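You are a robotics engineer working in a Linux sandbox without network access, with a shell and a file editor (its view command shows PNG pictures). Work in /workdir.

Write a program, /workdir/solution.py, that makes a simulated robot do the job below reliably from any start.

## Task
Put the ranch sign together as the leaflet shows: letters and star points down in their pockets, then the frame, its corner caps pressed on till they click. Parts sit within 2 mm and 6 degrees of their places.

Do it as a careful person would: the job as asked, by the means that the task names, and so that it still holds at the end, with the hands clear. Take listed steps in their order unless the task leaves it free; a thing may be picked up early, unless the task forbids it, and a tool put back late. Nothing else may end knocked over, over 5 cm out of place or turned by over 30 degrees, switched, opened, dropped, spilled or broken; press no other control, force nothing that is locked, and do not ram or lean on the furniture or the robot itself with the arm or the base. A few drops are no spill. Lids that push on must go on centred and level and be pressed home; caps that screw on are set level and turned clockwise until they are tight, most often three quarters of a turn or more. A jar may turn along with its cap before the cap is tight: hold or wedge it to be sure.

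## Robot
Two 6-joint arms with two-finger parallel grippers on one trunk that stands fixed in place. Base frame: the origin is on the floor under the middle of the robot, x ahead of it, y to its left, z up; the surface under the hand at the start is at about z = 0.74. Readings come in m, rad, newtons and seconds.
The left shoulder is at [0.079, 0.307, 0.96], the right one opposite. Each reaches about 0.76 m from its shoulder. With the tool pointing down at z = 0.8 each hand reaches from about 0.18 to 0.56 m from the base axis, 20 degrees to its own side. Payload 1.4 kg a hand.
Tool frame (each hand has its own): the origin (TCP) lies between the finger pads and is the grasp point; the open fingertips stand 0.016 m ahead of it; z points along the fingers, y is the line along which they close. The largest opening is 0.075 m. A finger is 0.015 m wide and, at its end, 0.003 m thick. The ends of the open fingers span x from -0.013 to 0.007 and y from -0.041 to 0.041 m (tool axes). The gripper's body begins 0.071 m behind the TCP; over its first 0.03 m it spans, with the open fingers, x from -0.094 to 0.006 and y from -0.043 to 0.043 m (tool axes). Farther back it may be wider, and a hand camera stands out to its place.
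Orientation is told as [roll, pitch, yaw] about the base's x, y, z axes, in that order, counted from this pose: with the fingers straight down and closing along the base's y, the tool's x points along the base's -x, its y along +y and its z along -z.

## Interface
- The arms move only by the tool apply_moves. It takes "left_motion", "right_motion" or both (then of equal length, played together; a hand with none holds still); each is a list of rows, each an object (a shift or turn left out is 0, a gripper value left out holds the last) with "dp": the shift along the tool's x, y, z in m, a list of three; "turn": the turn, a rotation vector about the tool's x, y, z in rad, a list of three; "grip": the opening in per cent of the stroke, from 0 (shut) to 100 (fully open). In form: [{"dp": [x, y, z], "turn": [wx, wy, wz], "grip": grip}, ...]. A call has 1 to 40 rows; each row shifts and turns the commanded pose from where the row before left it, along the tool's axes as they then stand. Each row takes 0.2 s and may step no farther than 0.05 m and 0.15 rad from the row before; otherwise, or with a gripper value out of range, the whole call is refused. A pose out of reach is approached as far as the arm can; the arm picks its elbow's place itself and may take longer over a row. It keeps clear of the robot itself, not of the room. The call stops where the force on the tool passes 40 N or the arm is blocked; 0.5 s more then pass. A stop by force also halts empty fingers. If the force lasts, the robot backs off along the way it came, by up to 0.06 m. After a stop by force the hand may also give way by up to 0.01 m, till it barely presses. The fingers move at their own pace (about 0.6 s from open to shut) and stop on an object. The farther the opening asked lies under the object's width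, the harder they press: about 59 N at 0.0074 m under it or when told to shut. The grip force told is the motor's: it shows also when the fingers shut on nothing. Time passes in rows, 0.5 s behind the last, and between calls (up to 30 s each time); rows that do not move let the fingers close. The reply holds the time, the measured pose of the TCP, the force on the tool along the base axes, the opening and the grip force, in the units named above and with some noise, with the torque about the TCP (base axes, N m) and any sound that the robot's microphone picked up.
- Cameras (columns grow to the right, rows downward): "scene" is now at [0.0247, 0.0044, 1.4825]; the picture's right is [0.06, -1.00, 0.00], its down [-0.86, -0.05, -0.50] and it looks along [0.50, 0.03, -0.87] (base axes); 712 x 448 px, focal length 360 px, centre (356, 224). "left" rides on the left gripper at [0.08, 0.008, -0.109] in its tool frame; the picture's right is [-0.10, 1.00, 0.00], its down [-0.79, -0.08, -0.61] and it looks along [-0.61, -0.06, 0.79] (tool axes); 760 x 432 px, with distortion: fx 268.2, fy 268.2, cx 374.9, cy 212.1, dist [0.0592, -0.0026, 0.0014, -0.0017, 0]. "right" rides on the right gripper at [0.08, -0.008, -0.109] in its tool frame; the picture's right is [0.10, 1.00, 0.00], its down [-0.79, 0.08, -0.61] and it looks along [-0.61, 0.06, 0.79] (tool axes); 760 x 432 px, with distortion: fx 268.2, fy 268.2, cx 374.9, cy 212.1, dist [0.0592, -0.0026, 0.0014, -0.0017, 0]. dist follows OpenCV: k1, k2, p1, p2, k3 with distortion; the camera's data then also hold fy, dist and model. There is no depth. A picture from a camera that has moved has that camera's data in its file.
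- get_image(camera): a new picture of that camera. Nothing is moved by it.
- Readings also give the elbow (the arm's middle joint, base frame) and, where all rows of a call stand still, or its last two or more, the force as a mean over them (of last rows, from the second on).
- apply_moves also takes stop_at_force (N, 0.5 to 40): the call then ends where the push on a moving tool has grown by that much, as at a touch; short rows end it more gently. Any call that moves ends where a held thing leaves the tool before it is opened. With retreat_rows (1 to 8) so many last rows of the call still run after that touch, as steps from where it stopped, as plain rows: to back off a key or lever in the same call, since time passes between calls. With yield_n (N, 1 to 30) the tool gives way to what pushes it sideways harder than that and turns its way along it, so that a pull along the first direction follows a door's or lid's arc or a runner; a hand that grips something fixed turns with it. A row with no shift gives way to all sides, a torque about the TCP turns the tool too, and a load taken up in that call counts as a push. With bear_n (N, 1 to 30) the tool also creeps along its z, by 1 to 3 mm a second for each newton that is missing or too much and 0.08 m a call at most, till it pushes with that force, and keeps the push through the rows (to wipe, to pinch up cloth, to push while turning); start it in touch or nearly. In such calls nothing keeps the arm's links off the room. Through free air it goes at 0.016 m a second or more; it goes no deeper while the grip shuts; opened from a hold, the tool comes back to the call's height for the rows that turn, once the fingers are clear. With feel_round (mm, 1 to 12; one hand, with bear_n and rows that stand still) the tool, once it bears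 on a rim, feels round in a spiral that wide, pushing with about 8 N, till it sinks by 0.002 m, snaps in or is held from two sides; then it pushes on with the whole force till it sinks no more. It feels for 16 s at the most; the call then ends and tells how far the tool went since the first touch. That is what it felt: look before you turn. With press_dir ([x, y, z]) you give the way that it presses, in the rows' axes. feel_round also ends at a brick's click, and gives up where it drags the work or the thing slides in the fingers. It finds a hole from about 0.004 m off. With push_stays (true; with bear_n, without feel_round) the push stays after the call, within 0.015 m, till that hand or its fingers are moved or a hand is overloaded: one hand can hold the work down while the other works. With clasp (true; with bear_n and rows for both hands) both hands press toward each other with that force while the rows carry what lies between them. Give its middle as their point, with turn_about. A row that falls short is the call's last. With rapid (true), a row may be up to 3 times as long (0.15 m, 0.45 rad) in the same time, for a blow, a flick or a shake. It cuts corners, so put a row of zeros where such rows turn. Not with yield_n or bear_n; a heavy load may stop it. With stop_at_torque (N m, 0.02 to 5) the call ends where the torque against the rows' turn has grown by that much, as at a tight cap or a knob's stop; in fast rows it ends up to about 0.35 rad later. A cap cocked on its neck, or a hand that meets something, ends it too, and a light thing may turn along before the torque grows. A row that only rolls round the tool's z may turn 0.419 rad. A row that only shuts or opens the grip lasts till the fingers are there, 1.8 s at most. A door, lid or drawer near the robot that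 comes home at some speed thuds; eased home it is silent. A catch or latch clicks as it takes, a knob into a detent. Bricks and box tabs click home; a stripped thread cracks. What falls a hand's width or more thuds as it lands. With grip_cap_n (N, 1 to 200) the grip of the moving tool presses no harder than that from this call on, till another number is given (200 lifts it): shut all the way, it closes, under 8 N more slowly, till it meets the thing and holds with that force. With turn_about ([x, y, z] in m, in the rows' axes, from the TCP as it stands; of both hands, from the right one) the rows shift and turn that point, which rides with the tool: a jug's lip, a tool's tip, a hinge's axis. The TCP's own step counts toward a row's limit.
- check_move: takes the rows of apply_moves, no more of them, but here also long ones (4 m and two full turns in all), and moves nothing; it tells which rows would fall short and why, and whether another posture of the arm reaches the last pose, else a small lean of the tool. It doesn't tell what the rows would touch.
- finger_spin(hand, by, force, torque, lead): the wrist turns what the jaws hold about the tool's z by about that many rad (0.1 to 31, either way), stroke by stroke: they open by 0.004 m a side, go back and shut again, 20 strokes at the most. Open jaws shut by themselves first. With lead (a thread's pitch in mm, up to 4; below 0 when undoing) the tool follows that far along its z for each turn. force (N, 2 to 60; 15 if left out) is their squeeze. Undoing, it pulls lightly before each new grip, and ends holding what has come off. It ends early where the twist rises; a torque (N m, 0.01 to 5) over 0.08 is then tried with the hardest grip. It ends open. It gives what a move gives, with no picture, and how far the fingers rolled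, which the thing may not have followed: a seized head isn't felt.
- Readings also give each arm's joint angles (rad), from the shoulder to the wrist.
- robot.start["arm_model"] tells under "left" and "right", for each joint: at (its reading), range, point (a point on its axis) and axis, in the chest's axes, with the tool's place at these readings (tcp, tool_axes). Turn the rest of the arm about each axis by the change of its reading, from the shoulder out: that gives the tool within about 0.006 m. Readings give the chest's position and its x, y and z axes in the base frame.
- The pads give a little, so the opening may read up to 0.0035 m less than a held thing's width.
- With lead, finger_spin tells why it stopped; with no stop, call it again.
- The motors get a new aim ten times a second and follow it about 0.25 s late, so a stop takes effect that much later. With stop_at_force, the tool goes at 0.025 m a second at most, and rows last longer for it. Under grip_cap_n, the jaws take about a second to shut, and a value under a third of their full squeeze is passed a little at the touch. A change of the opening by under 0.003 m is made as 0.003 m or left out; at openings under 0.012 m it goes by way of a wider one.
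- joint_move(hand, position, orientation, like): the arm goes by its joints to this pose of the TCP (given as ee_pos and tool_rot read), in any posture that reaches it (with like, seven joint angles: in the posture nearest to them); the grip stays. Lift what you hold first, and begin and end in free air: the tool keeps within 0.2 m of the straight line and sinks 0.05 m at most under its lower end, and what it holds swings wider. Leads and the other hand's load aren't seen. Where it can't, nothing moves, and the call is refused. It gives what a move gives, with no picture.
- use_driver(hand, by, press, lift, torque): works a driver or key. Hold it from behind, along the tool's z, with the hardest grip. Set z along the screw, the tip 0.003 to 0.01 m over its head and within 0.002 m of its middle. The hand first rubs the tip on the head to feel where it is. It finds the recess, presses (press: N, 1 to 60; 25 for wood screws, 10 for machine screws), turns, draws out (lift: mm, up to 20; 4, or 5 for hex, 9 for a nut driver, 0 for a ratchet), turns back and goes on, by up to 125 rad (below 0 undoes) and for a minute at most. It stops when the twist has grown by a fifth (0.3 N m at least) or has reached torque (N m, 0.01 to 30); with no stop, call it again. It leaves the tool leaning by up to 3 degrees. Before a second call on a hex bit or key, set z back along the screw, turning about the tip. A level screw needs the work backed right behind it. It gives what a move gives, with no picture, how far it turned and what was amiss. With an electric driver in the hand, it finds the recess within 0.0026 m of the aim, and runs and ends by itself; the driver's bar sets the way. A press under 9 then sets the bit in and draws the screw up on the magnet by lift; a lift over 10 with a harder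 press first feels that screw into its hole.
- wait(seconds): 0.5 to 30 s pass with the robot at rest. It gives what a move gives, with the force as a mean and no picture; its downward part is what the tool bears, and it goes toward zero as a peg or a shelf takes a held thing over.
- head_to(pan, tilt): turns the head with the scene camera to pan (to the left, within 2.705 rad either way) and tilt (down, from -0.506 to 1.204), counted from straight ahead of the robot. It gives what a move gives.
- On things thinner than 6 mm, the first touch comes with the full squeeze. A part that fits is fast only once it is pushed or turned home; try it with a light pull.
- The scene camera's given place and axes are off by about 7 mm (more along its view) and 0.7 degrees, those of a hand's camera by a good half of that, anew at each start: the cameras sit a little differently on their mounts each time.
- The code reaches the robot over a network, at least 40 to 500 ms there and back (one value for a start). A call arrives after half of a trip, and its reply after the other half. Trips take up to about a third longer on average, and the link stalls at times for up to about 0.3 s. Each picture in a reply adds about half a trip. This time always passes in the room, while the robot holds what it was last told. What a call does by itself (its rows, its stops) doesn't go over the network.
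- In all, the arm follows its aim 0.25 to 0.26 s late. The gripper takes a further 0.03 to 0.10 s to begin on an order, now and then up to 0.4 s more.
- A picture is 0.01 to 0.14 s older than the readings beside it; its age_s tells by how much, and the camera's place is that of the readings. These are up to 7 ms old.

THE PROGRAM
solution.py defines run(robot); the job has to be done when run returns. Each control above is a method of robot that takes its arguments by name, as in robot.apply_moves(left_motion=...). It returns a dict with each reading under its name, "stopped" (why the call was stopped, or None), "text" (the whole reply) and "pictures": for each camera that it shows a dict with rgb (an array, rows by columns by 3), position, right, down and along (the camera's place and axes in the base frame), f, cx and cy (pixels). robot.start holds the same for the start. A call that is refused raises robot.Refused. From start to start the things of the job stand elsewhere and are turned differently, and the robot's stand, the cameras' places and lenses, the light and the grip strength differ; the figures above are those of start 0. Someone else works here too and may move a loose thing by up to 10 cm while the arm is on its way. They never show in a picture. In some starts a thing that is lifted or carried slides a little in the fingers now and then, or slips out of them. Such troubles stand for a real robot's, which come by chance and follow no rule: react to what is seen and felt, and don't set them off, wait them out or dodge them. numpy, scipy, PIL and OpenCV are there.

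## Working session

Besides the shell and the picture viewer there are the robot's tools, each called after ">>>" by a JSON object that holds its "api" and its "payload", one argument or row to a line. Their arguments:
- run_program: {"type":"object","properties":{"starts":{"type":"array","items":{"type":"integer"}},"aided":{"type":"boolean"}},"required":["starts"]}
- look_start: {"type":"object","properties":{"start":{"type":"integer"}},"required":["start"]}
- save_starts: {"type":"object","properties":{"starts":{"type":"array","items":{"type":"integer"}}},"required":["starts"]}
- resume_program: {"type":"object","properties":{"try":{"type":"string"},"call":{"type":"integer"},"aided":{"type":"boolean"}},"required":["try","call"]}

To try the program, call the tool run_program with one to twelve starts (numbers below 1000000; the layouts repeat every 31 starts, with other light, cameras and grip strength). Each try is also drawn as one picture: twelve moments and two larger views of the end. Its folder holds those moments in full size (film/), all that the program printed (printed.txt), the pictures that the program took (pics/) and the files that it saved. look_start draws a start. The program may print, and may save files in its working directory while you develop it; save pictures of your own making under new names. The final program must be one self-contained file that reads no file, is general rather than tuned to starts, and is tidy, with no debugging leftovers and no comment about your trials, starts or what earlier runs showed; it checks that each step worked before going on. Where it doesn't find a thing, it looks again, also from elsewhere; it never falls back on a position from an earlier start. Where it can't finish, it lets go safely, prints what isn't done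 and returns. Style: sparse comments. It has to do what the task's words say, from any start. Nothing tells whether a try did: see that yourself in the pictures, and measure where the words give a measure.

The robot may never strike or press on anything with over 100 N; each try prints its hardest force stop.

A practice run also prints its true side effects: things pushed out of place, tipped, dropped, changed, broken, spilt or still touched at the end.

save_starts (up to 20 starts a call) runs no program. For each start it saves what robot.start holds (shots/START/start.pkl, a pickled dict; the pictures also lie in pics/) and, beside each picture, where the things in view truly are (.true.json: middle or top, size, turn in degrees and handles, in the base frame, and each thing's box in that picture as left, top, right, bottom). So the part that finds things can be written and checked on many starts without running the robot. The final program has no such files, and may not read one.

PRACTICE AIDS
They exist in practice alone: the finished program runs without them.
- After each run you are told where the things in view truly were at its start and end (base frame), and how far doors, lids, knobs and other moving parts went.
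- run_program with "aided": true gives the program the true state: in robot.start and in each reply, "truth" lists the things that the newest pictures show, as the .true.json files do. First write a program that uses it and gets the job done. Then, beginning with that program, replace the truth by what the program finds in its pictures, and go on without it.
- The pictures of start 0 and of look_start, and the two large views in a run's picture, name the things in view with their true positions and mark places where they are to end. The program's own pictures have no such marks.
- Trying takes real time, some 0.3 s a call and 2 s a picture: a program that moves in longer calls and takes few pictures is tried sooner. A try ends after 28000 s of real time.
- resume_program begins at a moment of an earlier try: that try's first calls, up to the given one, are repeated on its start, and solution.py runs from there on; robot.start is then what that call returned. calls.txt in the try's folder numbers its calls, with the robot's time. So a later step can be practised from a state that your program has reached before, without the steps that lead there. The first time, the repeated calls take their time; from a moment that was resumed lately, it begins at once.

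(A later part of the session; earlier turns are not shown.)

View /workdir/view/m0.png

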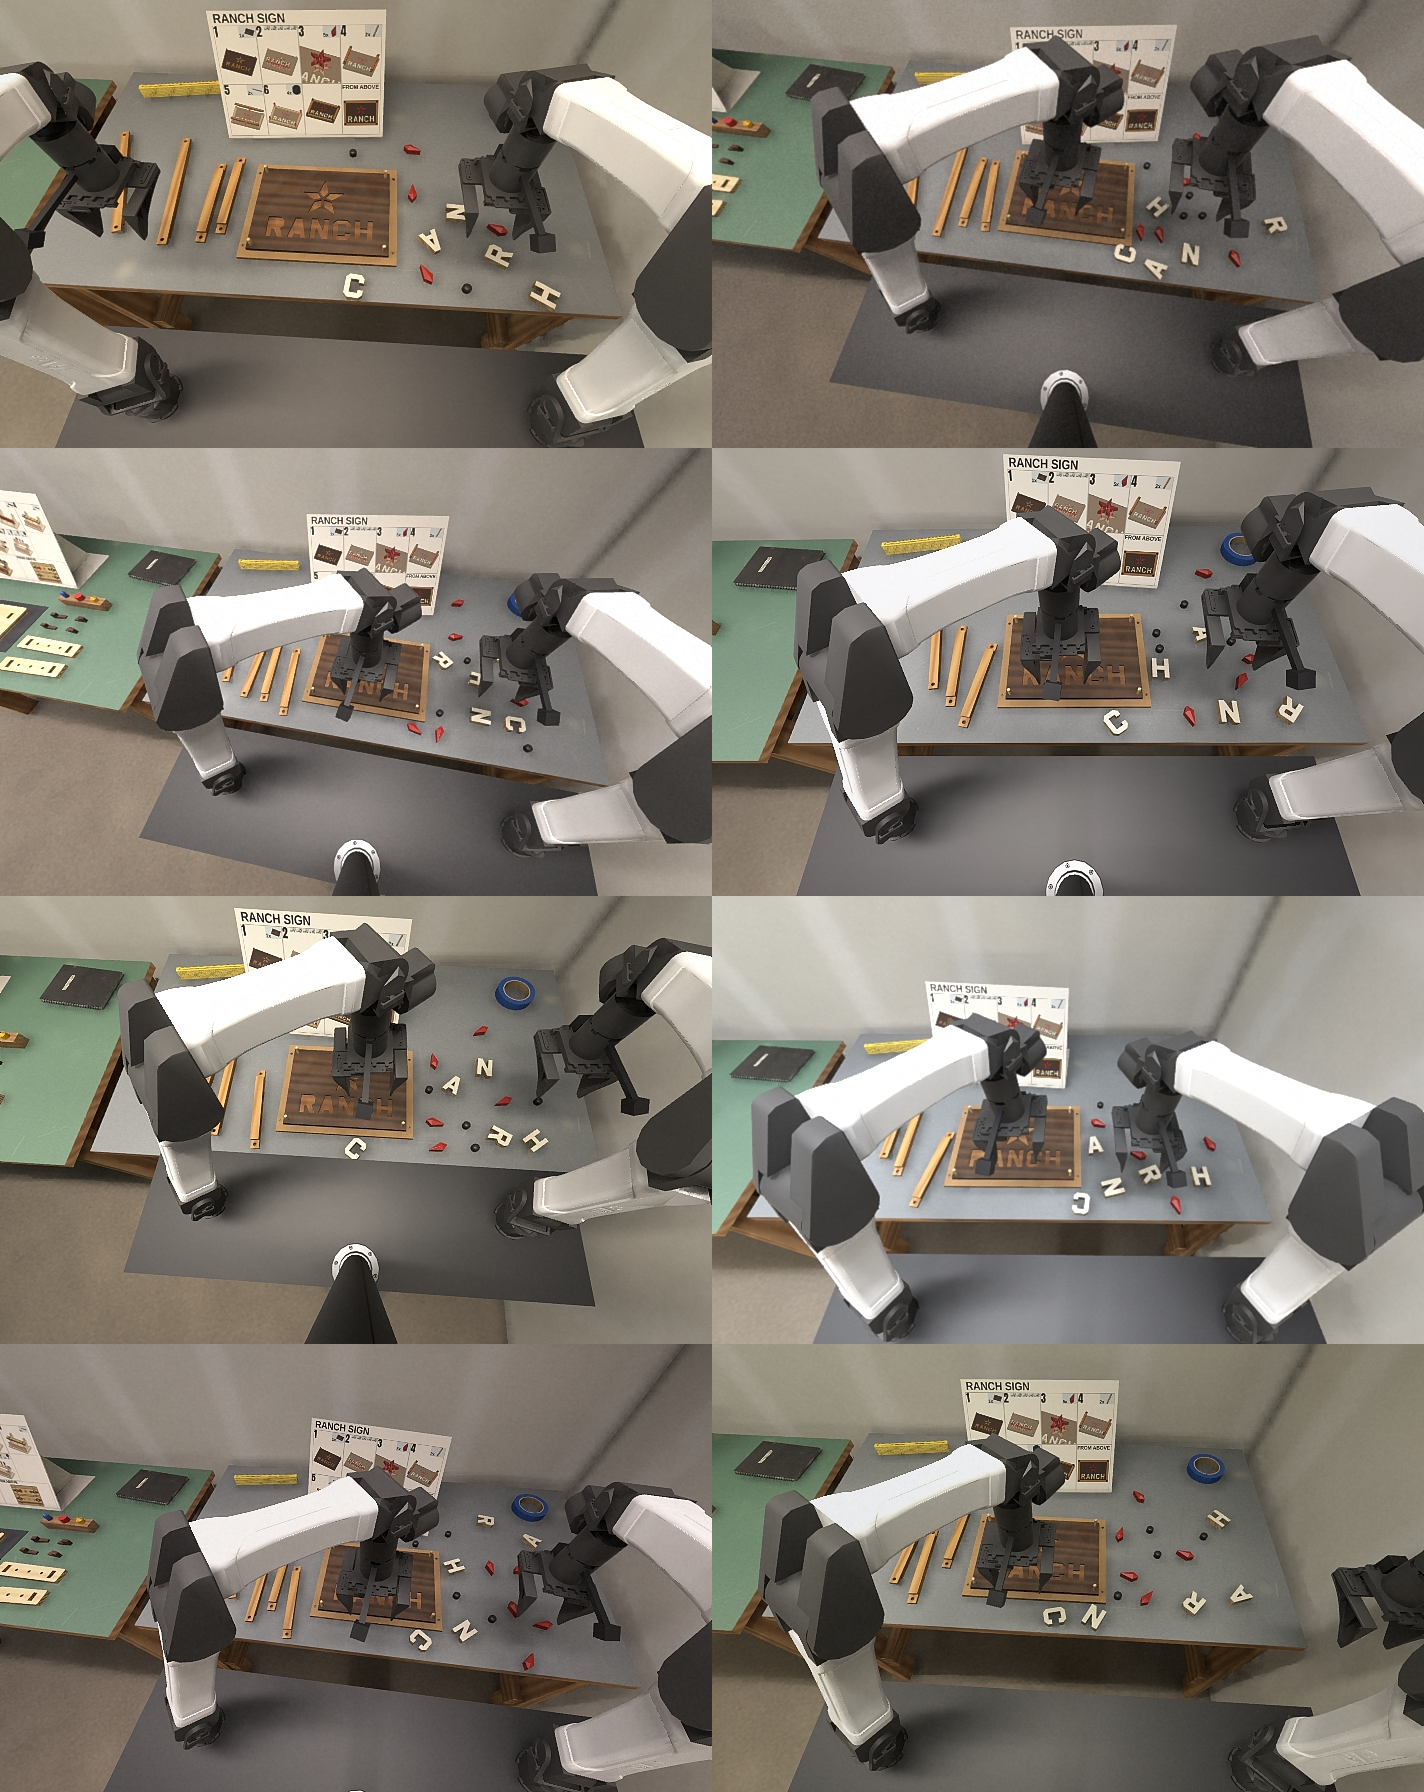

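View /workdir/view/m1.png

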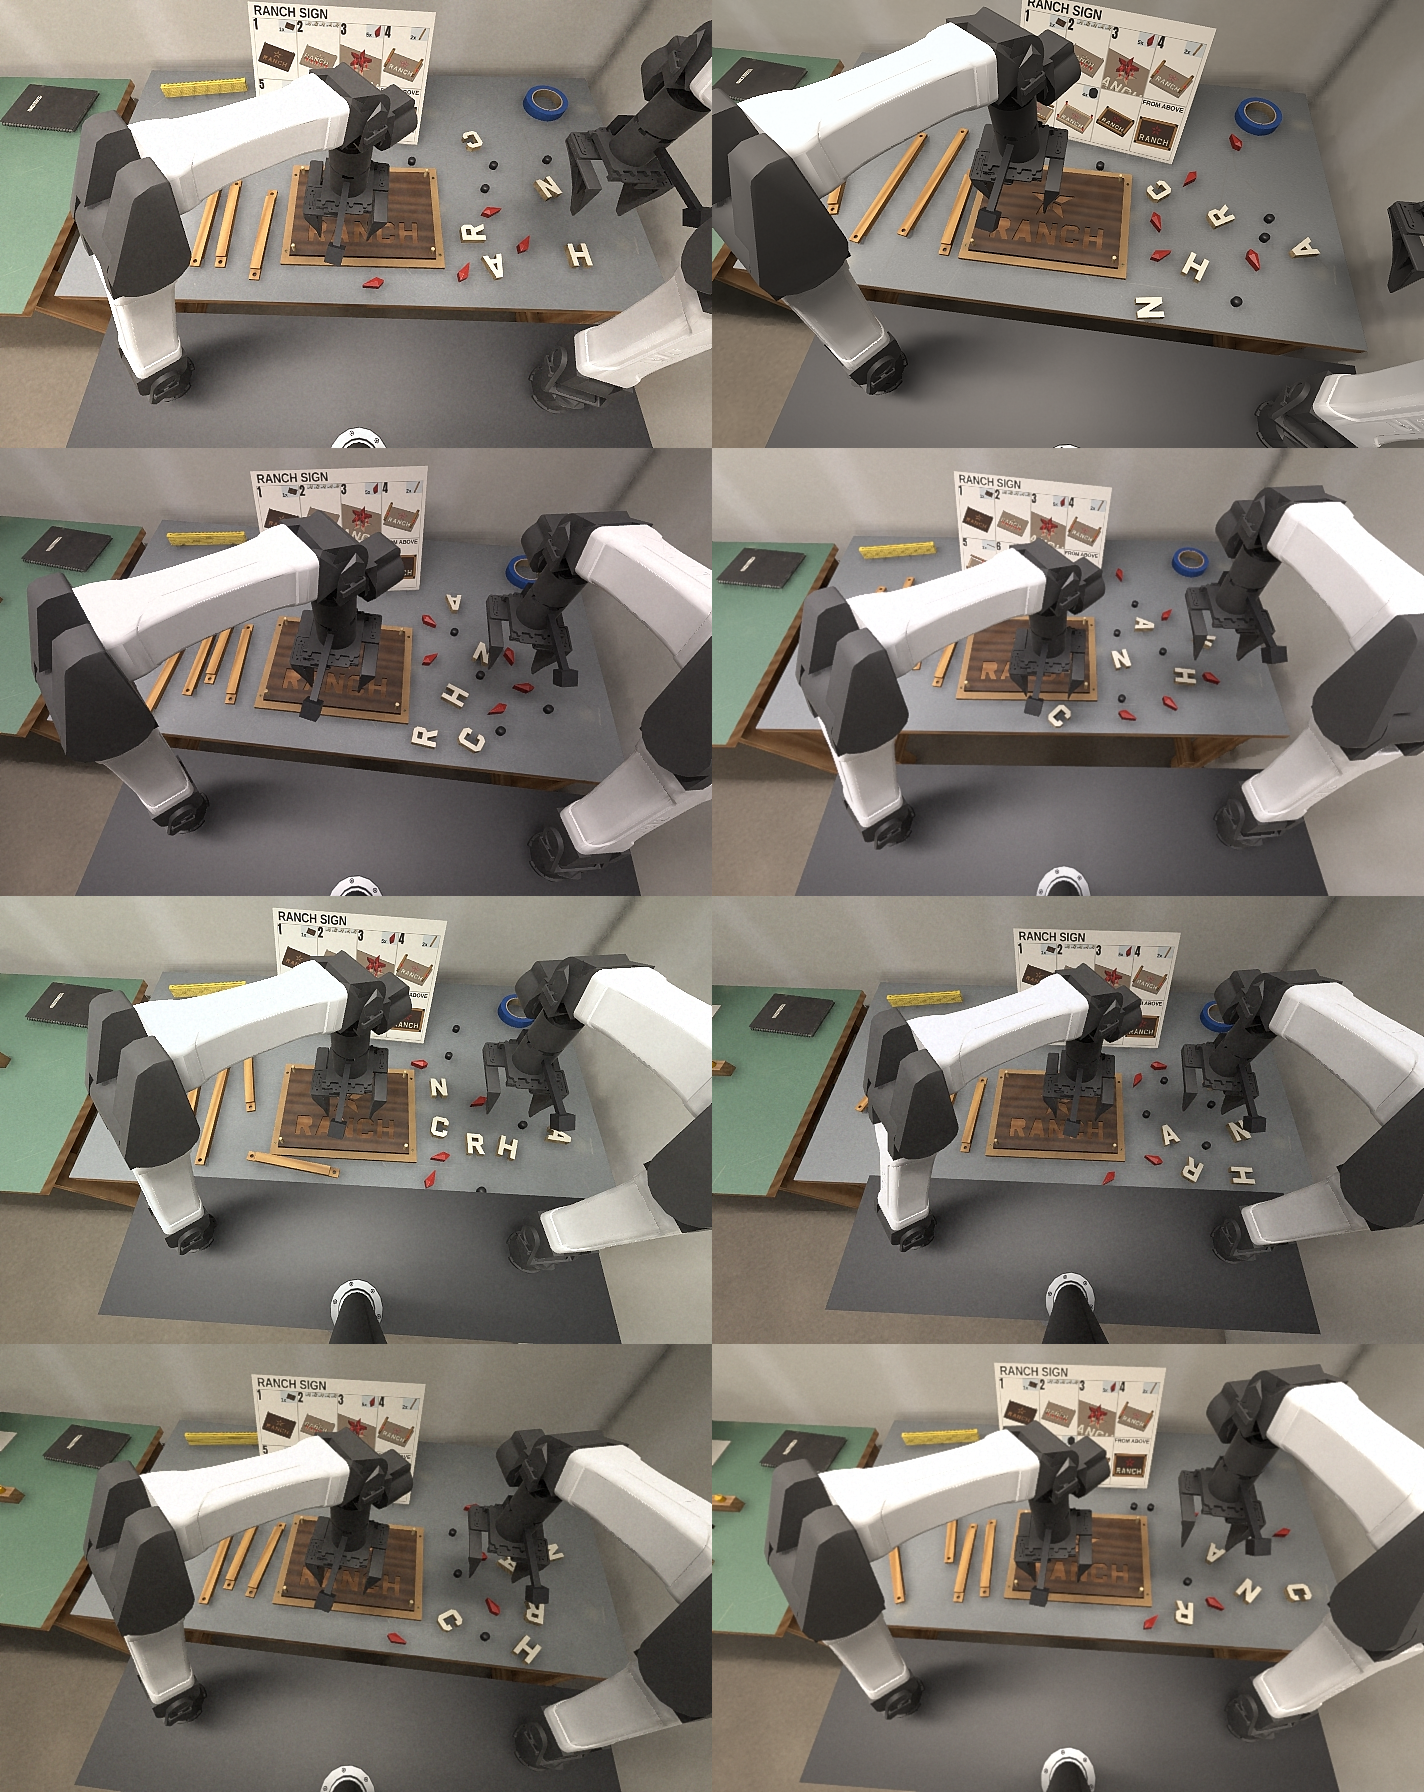

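View /workdir/view/leaf.png

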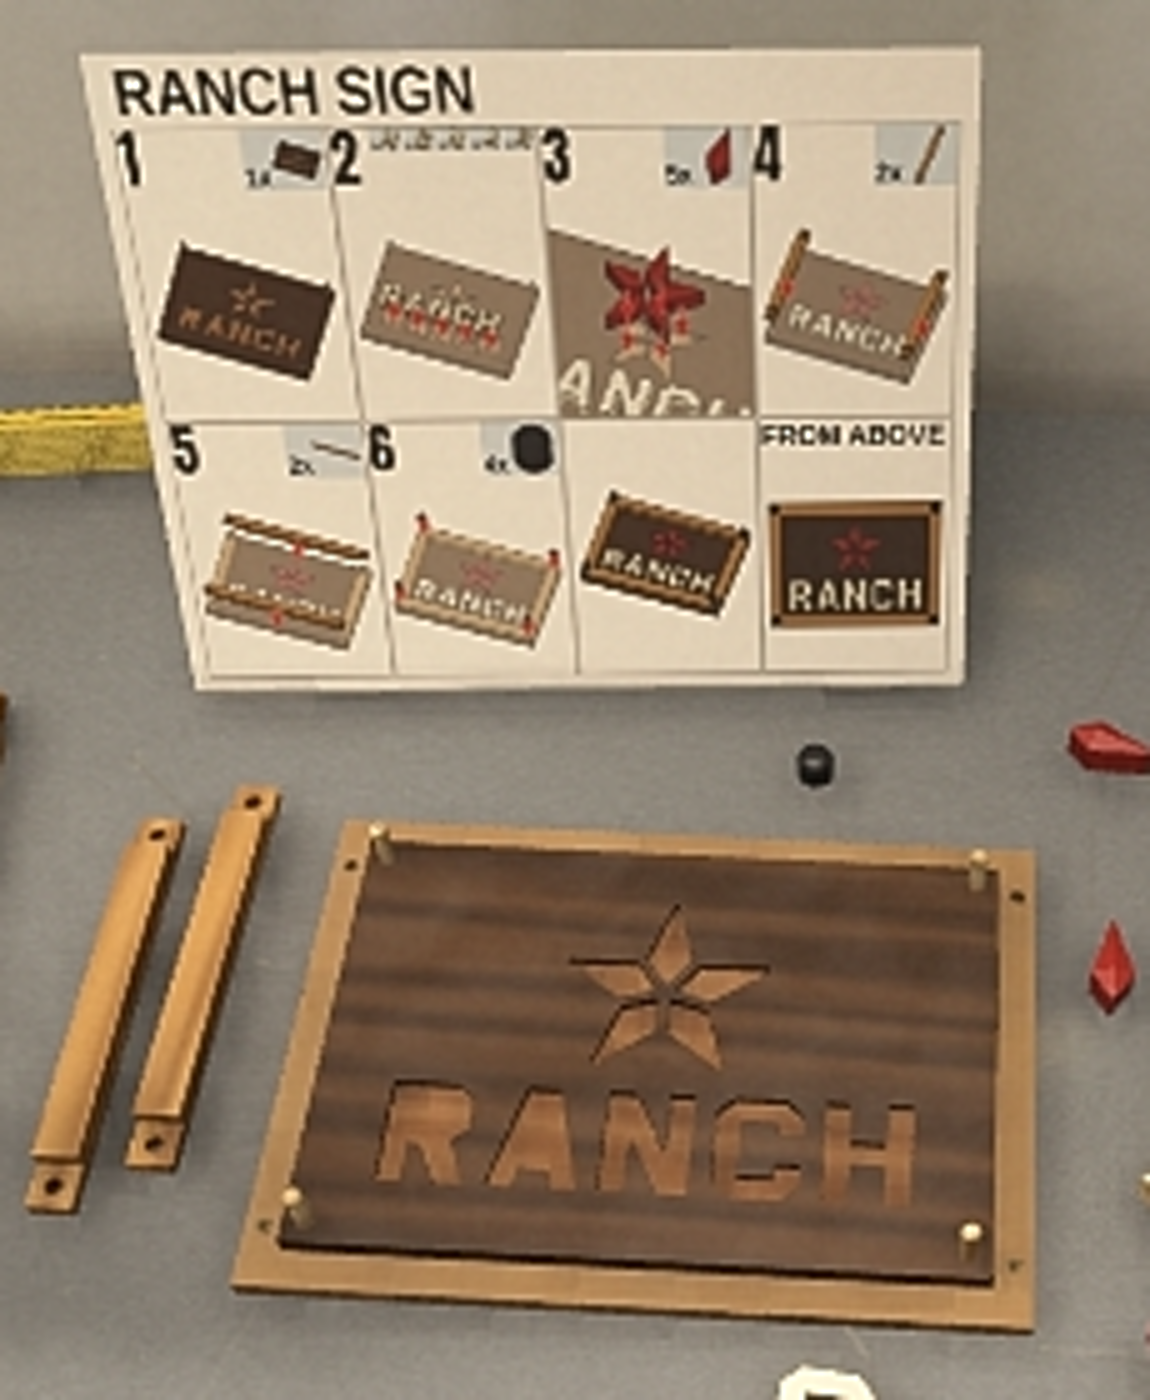

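```bash
cd /workdir; cat > dev/tab.py <<'E'
import json,pickle,numpy as np,collections
S=collections.defaultdict(list)
for i in range(31):
    th={}
    for c in ['scene','left','right']:
        for t in json.load(open(f'shots/{i}/pics/000_{c}.true.json'))['things']:
            th[(t['name'],tuple(t['centre']))]=t
    d=pickle.load(open(f'shots/{i}/start.pkl','rb'))
    p=d['pictures']
    print(i,len(th),'L',d['left_ee_pos'],'R',d['right_ee_pos'],'f',p['scene']['f'],p['left']['f'],p['right']['f'],p['scene']['rgb'].shape,p['left']['rgb'].shape,np.round(p['scene']['position'],3),d['head pan, tilt'], d['chest position'])
    for k,t in th.items(): S[t['name']].append(t['centre']+[t['yaw'],t['tilt']]+t['size'])
np.set_printoptions(suppress=True,precision=3,linewidth=200)
for k,v in S.items():
    v=np.array(v); print(k,len(v),v.min(0),v.max(0))
E
python3 dev/tab.py; python3 -c "
import pickle
for i in range(6):
    d=pickle.load(open(f'/workdir/shots/{i}/start.pkl','rb'))
    print({a:b for a,b in d['pictures']['right'].items() if a in('f','cx','cy','fy','dist','model')})
"
```

```text
0 16 L [0.2961, 0.4089, 0.9559] R [0.33, -0.216, 0.9589] f 360.4 268.2 268.2 (448, 712, 3) (432, 760, 3) [0.025 0.004 1.482] [0.061, 1.047] [0.0001, 0.0, 0.96]
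1 16 L [0.2677, 0.05, 0.9913] R [0.2776, -0.1849, 1.0157] f 294.2 268.2 268.2 (448, 712, 3) (432, 760, 3) [0.018 0.008 1.477] [0.127, 1.134] [-0.0, 0.0, 0.9599]
2 16 L [0.2682, 0.0538, 0.9581] R [0.3113, -0.2419, 0.9587] f 271.3 268.2 268.2 (448, 712, 3) (432, 760, 3) [0.023 0.012 1.482] [0.18, 1.058] [0.0, 0.0001, 0.96]
3 16 L [0.274, 0.0113, 0.9607] R [0.2889, -0.2671, 0.9819] f 328.6 268.2 268.2 (448, 712, 3) (432, 760, 3) [2.20e-02 1.00e-03 1.48e+00] [0.019, 1.091] [-0.0002, -0.0, 0.9601]
4 16 L [0.271, 0.0003, 0.9822] R [0.2961, -0.3791, 0.9588] f 293.5 268.2 268.2 (448, 712, 3) (432, 760, 3) [0.013 0.004 1.472] [0.068, 1.201] [0.0, 0.0, 0.9601]
5 16 L [0.3147, 0.1077, 0.9809] R [0.3044, -0.1373, 0.9591] f 307.1 268.2 268.2 (448, 712, 3) (432, 760, 3) [3.20e-02 1.00e-03 1.49e+00] [0.012, 0.949] [0.0001, 0.0001, 0.9601]
6 16 L [0.2712, 0.0122, 0.983] R [0.3155, -0.3207, 0.9591] f 290.4 268.2 268.2 (448, 712, 3) (432, 760, 3) [0.03  0.01  1.488] [0.129, 0.969] [0.0, 0.0001, 0.9601]
7 16 L [0.3208, 0.0985, 0.9592] R [0.2379, -0.4894, 0.9803] f 336.8 268.2 268.2 (448, 712, 3) (432, 760, 3) [0.028 0.004 1.486] [0.049, 0.995] [0.0, -0.0001, 0.96]
8 16 L [0.2731, 0.026, 0.9605] R [0.3146, -0.3815, 0.9888] f 362.6 268.2 268.2 (448, 712, 3) (432, 760, 3) [0.023 0.002 1.481] [0.023, 1.075] [0.0, -0.0001, 0.96]
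9 16 L [0.3115, 0.1242, 0.993] R [0.2557, -0.4718, 0.9814] f 369.5 268.2 268.2 (448, 712, 3) (432, 760, 3) [0.022 0.008 1.48 ] [0.124, 1.084] [0.0002, 0.0001, 0.96]
10 16 L [0.2651, 0.0735, 0.9915] R [0.3522, -0.236, 0.9589] f 344.1 268.2 268.2 (448, 712, 3) (432, 760, 3) [0.022 0.008 1.48 ] [0.115, 1.082] [0.0002, -0.0001, 0.96]
11 16 L [0.2709, 0.0253, 0.9608] R [0.3344, -0.2708, 1.002] f 317.5 268.2 268.2 (448, 712, 3) (432, 760, 3) [ 0.023 -0.     1.481] [-0.002, 1.068] [-0.0001, 0.0001, 0.9601]
12 16 L [0.273, 0.0294, 0.9602] R [0.2965, -0.2632, 0.9587] f 308.0 268.2 268.2 (448, 712, 3) (432, 760, 3) [0.018 0.003 1.477] [0.047, 1.129] [-0.0, -0.0, 0.9599]
13 16 L [0.2721, -0.0048, 0.9622] R [0.3026, -0.2541, 0.9583] f 298.1 268.2 268.2 (448, 712, 3) (432, 760, 3) [0.019 0.003 1.477] [0.042, 1.124] [0.0001, 0.0, 0.9599]
14 16 L [0.2722, 0.04, 0.9601] R [0.3262, -0.221, 0.9591] f 326.5 268.2 268.2 (448, 712, 3) (432, 760, 3) [0.022 0.007 1.48 ] [0.103, 1.079] [0.0001, 0.0001, 0.96]
15 16 L [0.2702, 0.0472, 0.9598] R [0.329, -0.217, 0.9997] f 322.6 268.2 268.2 (448, 712, 3) (432, 760, 3) [0.021 0.004 1.479] [0.066, 1.093] [-0.0, 0.0, 0.9601]
16 16 L [0.3537, 0.1773, 0.9591] R [0.2698, -0.4567, 0.9566] f 274.9 268.2 268.2 (448, 712, 3) (432, 760, 3) [0.009 0.02  1.473] [0.349, 1.201] [0.0001, -0.0, 0.9598]
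17 16 L [0.2954, 0.1585, 1.0075] R [0.354, -0.1734, 0.9591] f 277.1 268.2 268.2 (448, 712, 3) (432, 760, 3) [0.022 0.013 1.482] [0.192, 1.061] [0.0001, 0.0, 0.96]
18 16 L [0.3056, 0.1367, 0.9592] R [0.3504, -0.1795, 0.9589] f 301.4 268.2 268.2 (448, 712, 3) (432, 760, 3) [0.024 0.011 1.483] [0.15, 1.044] [-0.0001, -0.0, 0.9598]
19 16 L [0.2668, 0.0533, 0.9601] R [0.3137, -0.2381, 0.9587] f 311.7 268.2 268.2 (448, 712, 3) (432, 760, 3) [ 0.029 -0.     1.487] [-0.002, 0.988] [0.0, -0.0, 0.9601]
20 16 L [0.3169, 0.0999, 0.9599] R [0.3609, -0.2354, 0.9589] f 331.8 268.2 268.2 (448, 712, 3) (432, 760, 3) [0.023 0.013 1.482] [0.188, 1.052] [-0.0001, 0.0, 0.9599]
21 16 L [0.2697, 0.1951, 1.0293] R [0.2951, -0.4141, 0.9573] f 321.6 268.2 268.2 (448, 712, 3) (432, 760, 3) [0.011 0.024 1.475] [0.396, 1.159] [0.0, 0.0001, 0.9601]
22 16 L [0.2865, 0.1711, 1.0283] R [0.3127, -0.1155, 0.9592] f 318.5 268.2 268.2 (448, 712, 3) (432, 760, 3) [0.013 0.025 1.476] [0.407, 1.136] [0.0, 0.0001, 0.9601]
23 16 L [0.2729, 0.0321, 0.9604] R [0.3306, -0.295, 0.9585] f 345.8 268.2 268.2 (448, 712, 3) (432, 760, 3) [0.019 0.002 1.478] [0.038, 1.119] [0.0, -0.0001, 0.9601]
24 16 L [0.3148, 0.3517, 0.9555] R [0.2656, -0.3825, 0.9584] f 326.6 268.2 268.2 (448, 712, 3) (432, 760, 3) [ 0.019 -0.01   1.478] [-0.147, 1.119] [0.0001, 0.0, 0.9601]
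25 16 L [0.276, 0.4414, 0.9576] R [0.2943, -0.1578, 1.0071] f 339.6 268.2 268.2 (448, 712, 3) (432, 760, 3) [0.02  0.01  1.479] [0.157, 1.103] [-0.0, 0.0001, 0.96]
26 16 L [0.2678, 0.0495, 0.9912] R [0.3179, -0.2306, 0.9899] f 324.6 268.2 268.2 (448, 712, 3) (432, 760, 3) [0.022 0.012 1.481] [0.176, 1.073] [-0.0002, 0.0001, 0.9599]
27 16 L [0.2972, 0.4007, 0.9561] R [0.3024, -0.2566, 0.9587] f 269.1 268.2 268.2 (448, 712, 3) (432, 760, 3) [0.021 0.007 1.479] [0.106, 1.093] [0.0, 0.0001, 0.96]
28 16 L [0.2736, -0.0123, 0.9607] R [0.3473, -0.3314, 0.9591] f 293.2 268.2 268.2 (448, 712, 3) (432, 760, 3) [0.017 0.002 1.476] [0.038, 1.148] [0.0, -0.0002, 0.96]
29 16 L [0.267, 0.0529, 1.0025] R [0.3242, -0.2241, 1.0072] f 353.2 268.2 268.2 (448, 712, 3) (432, 760, 3) [0.026 0.004 1.484] [0.059, 1.025] [0.0, -0.0, 0.96]
30 16 L [0.3124, 0.115, 0.9988] R [0.3207, -0.2296, 1.0139] f 335.5 268.2 268.2 (448, 712, 3) (432, 760, 3) [0.023 0.01  1.482] [0.143, 1.061] [-0.0, 0.0001, 0.96]
wooden r letter 31 [   0.224   -0.521    0.749 -162.       0.       0.04     0.052    0.018] [  0.764   0.058   0.749 171.      0.      0.04    0.052   0.018]
wooden a letter 31 [   0.222   -0.484    0.749 -173.       0.       0.042    0.052    0.018] [  0.696   0.049   0.749 168.      0.      0.042   0.052   0.018]
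wooden n letter 31 [   0.246   -0.501    0.749 -173.       0.       0.04     0.052    0.018] [  0.702   0.08    0.749 177.      0.      0.04    0.052   0.018]
wooden c letter 31 [   0.215   -0.535    0.749 -176.       0.       0.04     0.052    0.018] [  0.659   0.044   0.749 179.      0.      0.04    0.052   0.018]
wooden h letter 31 [   0.226   -0.539    0.749 -167.       0.       0.04     0.052    0.018] [  0.737  -0.132   0.749 179.      0.      0.04    0.052   0.018]
star point 155 [   0.2     -0.537    0.751 -178.       0.       0.022    0.046    0.023] [  0.789   0.047   0.751 179.      0.      0.022   0.046   0.023]
short frame rail 62 [   0.231    0.169    0.748 -176.       0.       0.228    0.022    0.016] [  0.6     0.704   0.748 180.      0.      0.228   0.022   0.016]
long frame rail 62 [   0.349    0.346    0.748 -179.       0.       0.32     0.022    0.016] [  0.675   0.693   0.748 176.      0.      0.32    0.022   0.016]
corner cap 62 [   0.182   -0.467    0.748 -174.       0.       0.02     0.02     0.016] [  0.744   0.204   0.748 180.      0.      0.02    0.02    0.016]
{'f': 268.2, 'cx': 374.9, 'cy': 212.1, 'fy': 268.2, 'dist': array([ 0.0592, -0.0026,  0.0014, -0.0017,  0.    ]), 'model': 'radial'}
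{'f': 268.2, 'cx': 374.9, 'cy': 212.1, 'fy': 268.2, 'dist': array([ 0.0592, -0.0026,  0.0014, -0.0017,  0.    ]), 'model': 'radial'}
{'f': 268.2, 'cx': 374.9, 'cy': 212.1, 'fy': 268.2, 'dist': array([ 0.0592, -0.0026,  0.0014, -0.0017,  0.    ]), 'model': 'radial'}
{'f': 268.2, 'cx': 374.9, 'cy': 212.1, 'fy': 268.2, 'dist': array([ 0.0592, -0.0026,  0.0014, -0.0017,  0.    ]), 'model': 'radial'}
{'f': 268.2, 'cx': 374.9, 'cy': 212.1, 'fy': 268.2, 'dist': array([ 0.0592, -0.0026,  0.0014, -0.0017,  0.    ]), 'model': 'radial'}
{'f': 268.2, 'cx': 374.9, 'cy': 212.1, 'fy': 268.2, 'dist': array([ 0.0592, -0.0026,  0.0014, -0.0017,  0.    ]), 'model': 'radial'}
```

```bash
cd /workdir; cat > dev/tab2.py <<'E'
import json,pickle,numpy as np,collections,cv2
tiles=[]
for i in range(31):
    th=json.load(open(f'shots/{i}/pics/000_scene.true.json'))['things']
    d=pickle.load(open(f'shots/{i}/start.pkl','rb'))
    p=d['pictures']['scene']
    out=[]
    for t in th:
        c=np.array(t['centre'][:2]); dr=np.hypot(*(c-[.06,-.3])); dl=np.hypot(*(c-[.06,.3]))
        if min(dr,dl)>.55 or min(dr,dl)<.2: out.append(f"{t['name'].replace('wooden ','').replace(' letter','').replace(' frame rail','').replace('corner ','').replace(' point','')}{t['centre'][:2]}:{min(dr,dl):.2f}")
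    print(i,' '.join(out))
    xs=np.arange(.95,.1,-.0025); ys=np.arange(.85,-.7,-.0025)
    X,Y=np.meshgrid(xs,ys,indexing='ij'); P=np.stack([X,Y,0*X+.75],-1)-p['position']
    z=P@p['along']; u=P@p['right']/z*p['f']+p['cx']; v=P@p['down']/z*p['f']+p['cy']
    im=cv2.remap(p['rgb'][:,:,::-1],u.astype('f4'),v.astype('f4'),cv2.INTER_LINEAR)
    px=lambda x,y:(int((.85-y)/.0025),int((.95-x)/.0025))
    for s in(.3,-.3):
        cv2.circle(im,px(.06,s),int(.49/.0025),(0,255,0),1); cv2.circle(im,px(.06,s),int(.65/.0025),(0,0,255),1)
    for t in th:
        c=np.array(t['centre'][:2]); 
        if 'rail' in t['name']:
            a=np.radians(t['yaw']); e=np.array([np.cos(a),np.sin(a)])*t['size'][0]/2
            cv2.line(im,px(*(c-e)),px(*(c+e)),(255,0,255),1)
        else: cv2.circle(im,px(*c),3,(255,0,255),1)
    cv2.putText(im,str(i),(5,25),0,1,(0,255,255),2)
    tiles.append(im)
tiles.append(tiles[0]*0);tiles.append(tiles[0]*0)
cv2.imwrite('view/top0.png',np.vstack([np.hstack(tiles[j*3:j*3+3]) for j in range(5)]))
cv2.imwrite('view/top1.png',np.vstack([np.hstack(tiles[j*3:j*3+3]) for j in range(5,11)]))
E
python3 dev/tab2.py
```

```text
0 star[0.667, -0.356]:0.61 star[0.688, -0.119]:0.65 long[0.551, 0.616]:0.58 cap[0.672, 0.037]:0.67
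1 star[0.681, -0.317]:0.62
2 star[0.611, -0.21]:0.56 star[0.762, -0.216]:0.71
3 star[0.708, -0.373]:0.65
4 
5 long[0.59, 0.517]:0.57 long[0.642, 0.625]:0.67 cap[0.602, -0.195]:0.55 cap[0.626, -0.093]:0.60
6 r[0.764, -0.339]:0.71 a[0.696, -0.471]:0.66 cap[0.642, -0.106]:0.61 cap[0.696, -0.212]:0.64
7 h[0.688, -0.403]:0.64 star[0.765, -0.179]:0.72 star[0.617, -0.119]:0.59 long[0.675, 0.596]:0.68 cap[0.627, -0.354]:0.57 cap[0.641, -0.205]:0.59
8 c[0.659, -0.28]:0.60 star[0.602, 0.006]:0.62 cap[0.591, -0.12]:0.56
9 star[0.704, -0.334]:0.64
10 a[0.661, -0.189]:0.61 star[0.593, -0.122]:0.56
11 star[0.789, -0.166]:0.74 star[0.631, -0.294]:0.57 long[0.563, 0.598]:0.58 long[0.601, 0.5]:0.58
12 cap[0.673, -0.258]:0.61 cap[0.191, -0.278]:0.13
13 r[0.236, -0.293]:0.18
14 star[0.619, -0.381]:0.56 star[0.652, -0.265]:0.59
15 h[0.66, -0.381]:0.61 cap[0.594, -0.467]:0.56 cap[0.602, -0.145]:0.56
16 cap[0.627, -0.263]:0.57
17 star[0.725, 0.011]:0.73 short[0.464, 0.704]:0.57 cap[0.594, -0.04]:0.59
18 n[0.616, -0.35]:0.56 h[0.737, -0.191]:0.69 long[0.505, 0.645]:0.56 long[0.561, 0.534]:0.55
19 n[0.702, -0.354]:0.64 star[0.784, -0.192]:0.73 star[0.664, -0.483]:0.63 short[0.6, 0.48]:0.57 cap[0.744, -0.286]:0.68
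20 star[0.68, -0.155]:0.64 star[0.72, -0.304]:0.66 long[0.572, 0.61]:0.60 cap[0.659, 0.111]:0.63
21 
22 star[0.55, 0.002]:0.57 cap[0.225, -0.193]:0.20
23 a[0.222, -0.333]:0.17 star[0.606, -0.407]:0.56
24 c[0.227, -0.319]:0.17
25 a[0.689, -0.205]:0.64 star[0.694, -0.343]:0.64
26 star[0.752, -0.36]:0.69 cap[0.702, -0.2]:0.65
27 h[0.24, -0.252]:0.19 star[0.619, -0.337]:0.56 star[0.553, -0.037]:0.56
28 n[0.632, -0.501]:0.61 star[0.64, -0.306]:0.58
29 r[0.739, -0.162]:0.69 star[0.633, -0.285]:0.57
30 h[0.69, -0.281]:0.63 star[0.601, -0.081]:0.58 cap[0.63, -0.177]:0.58
```

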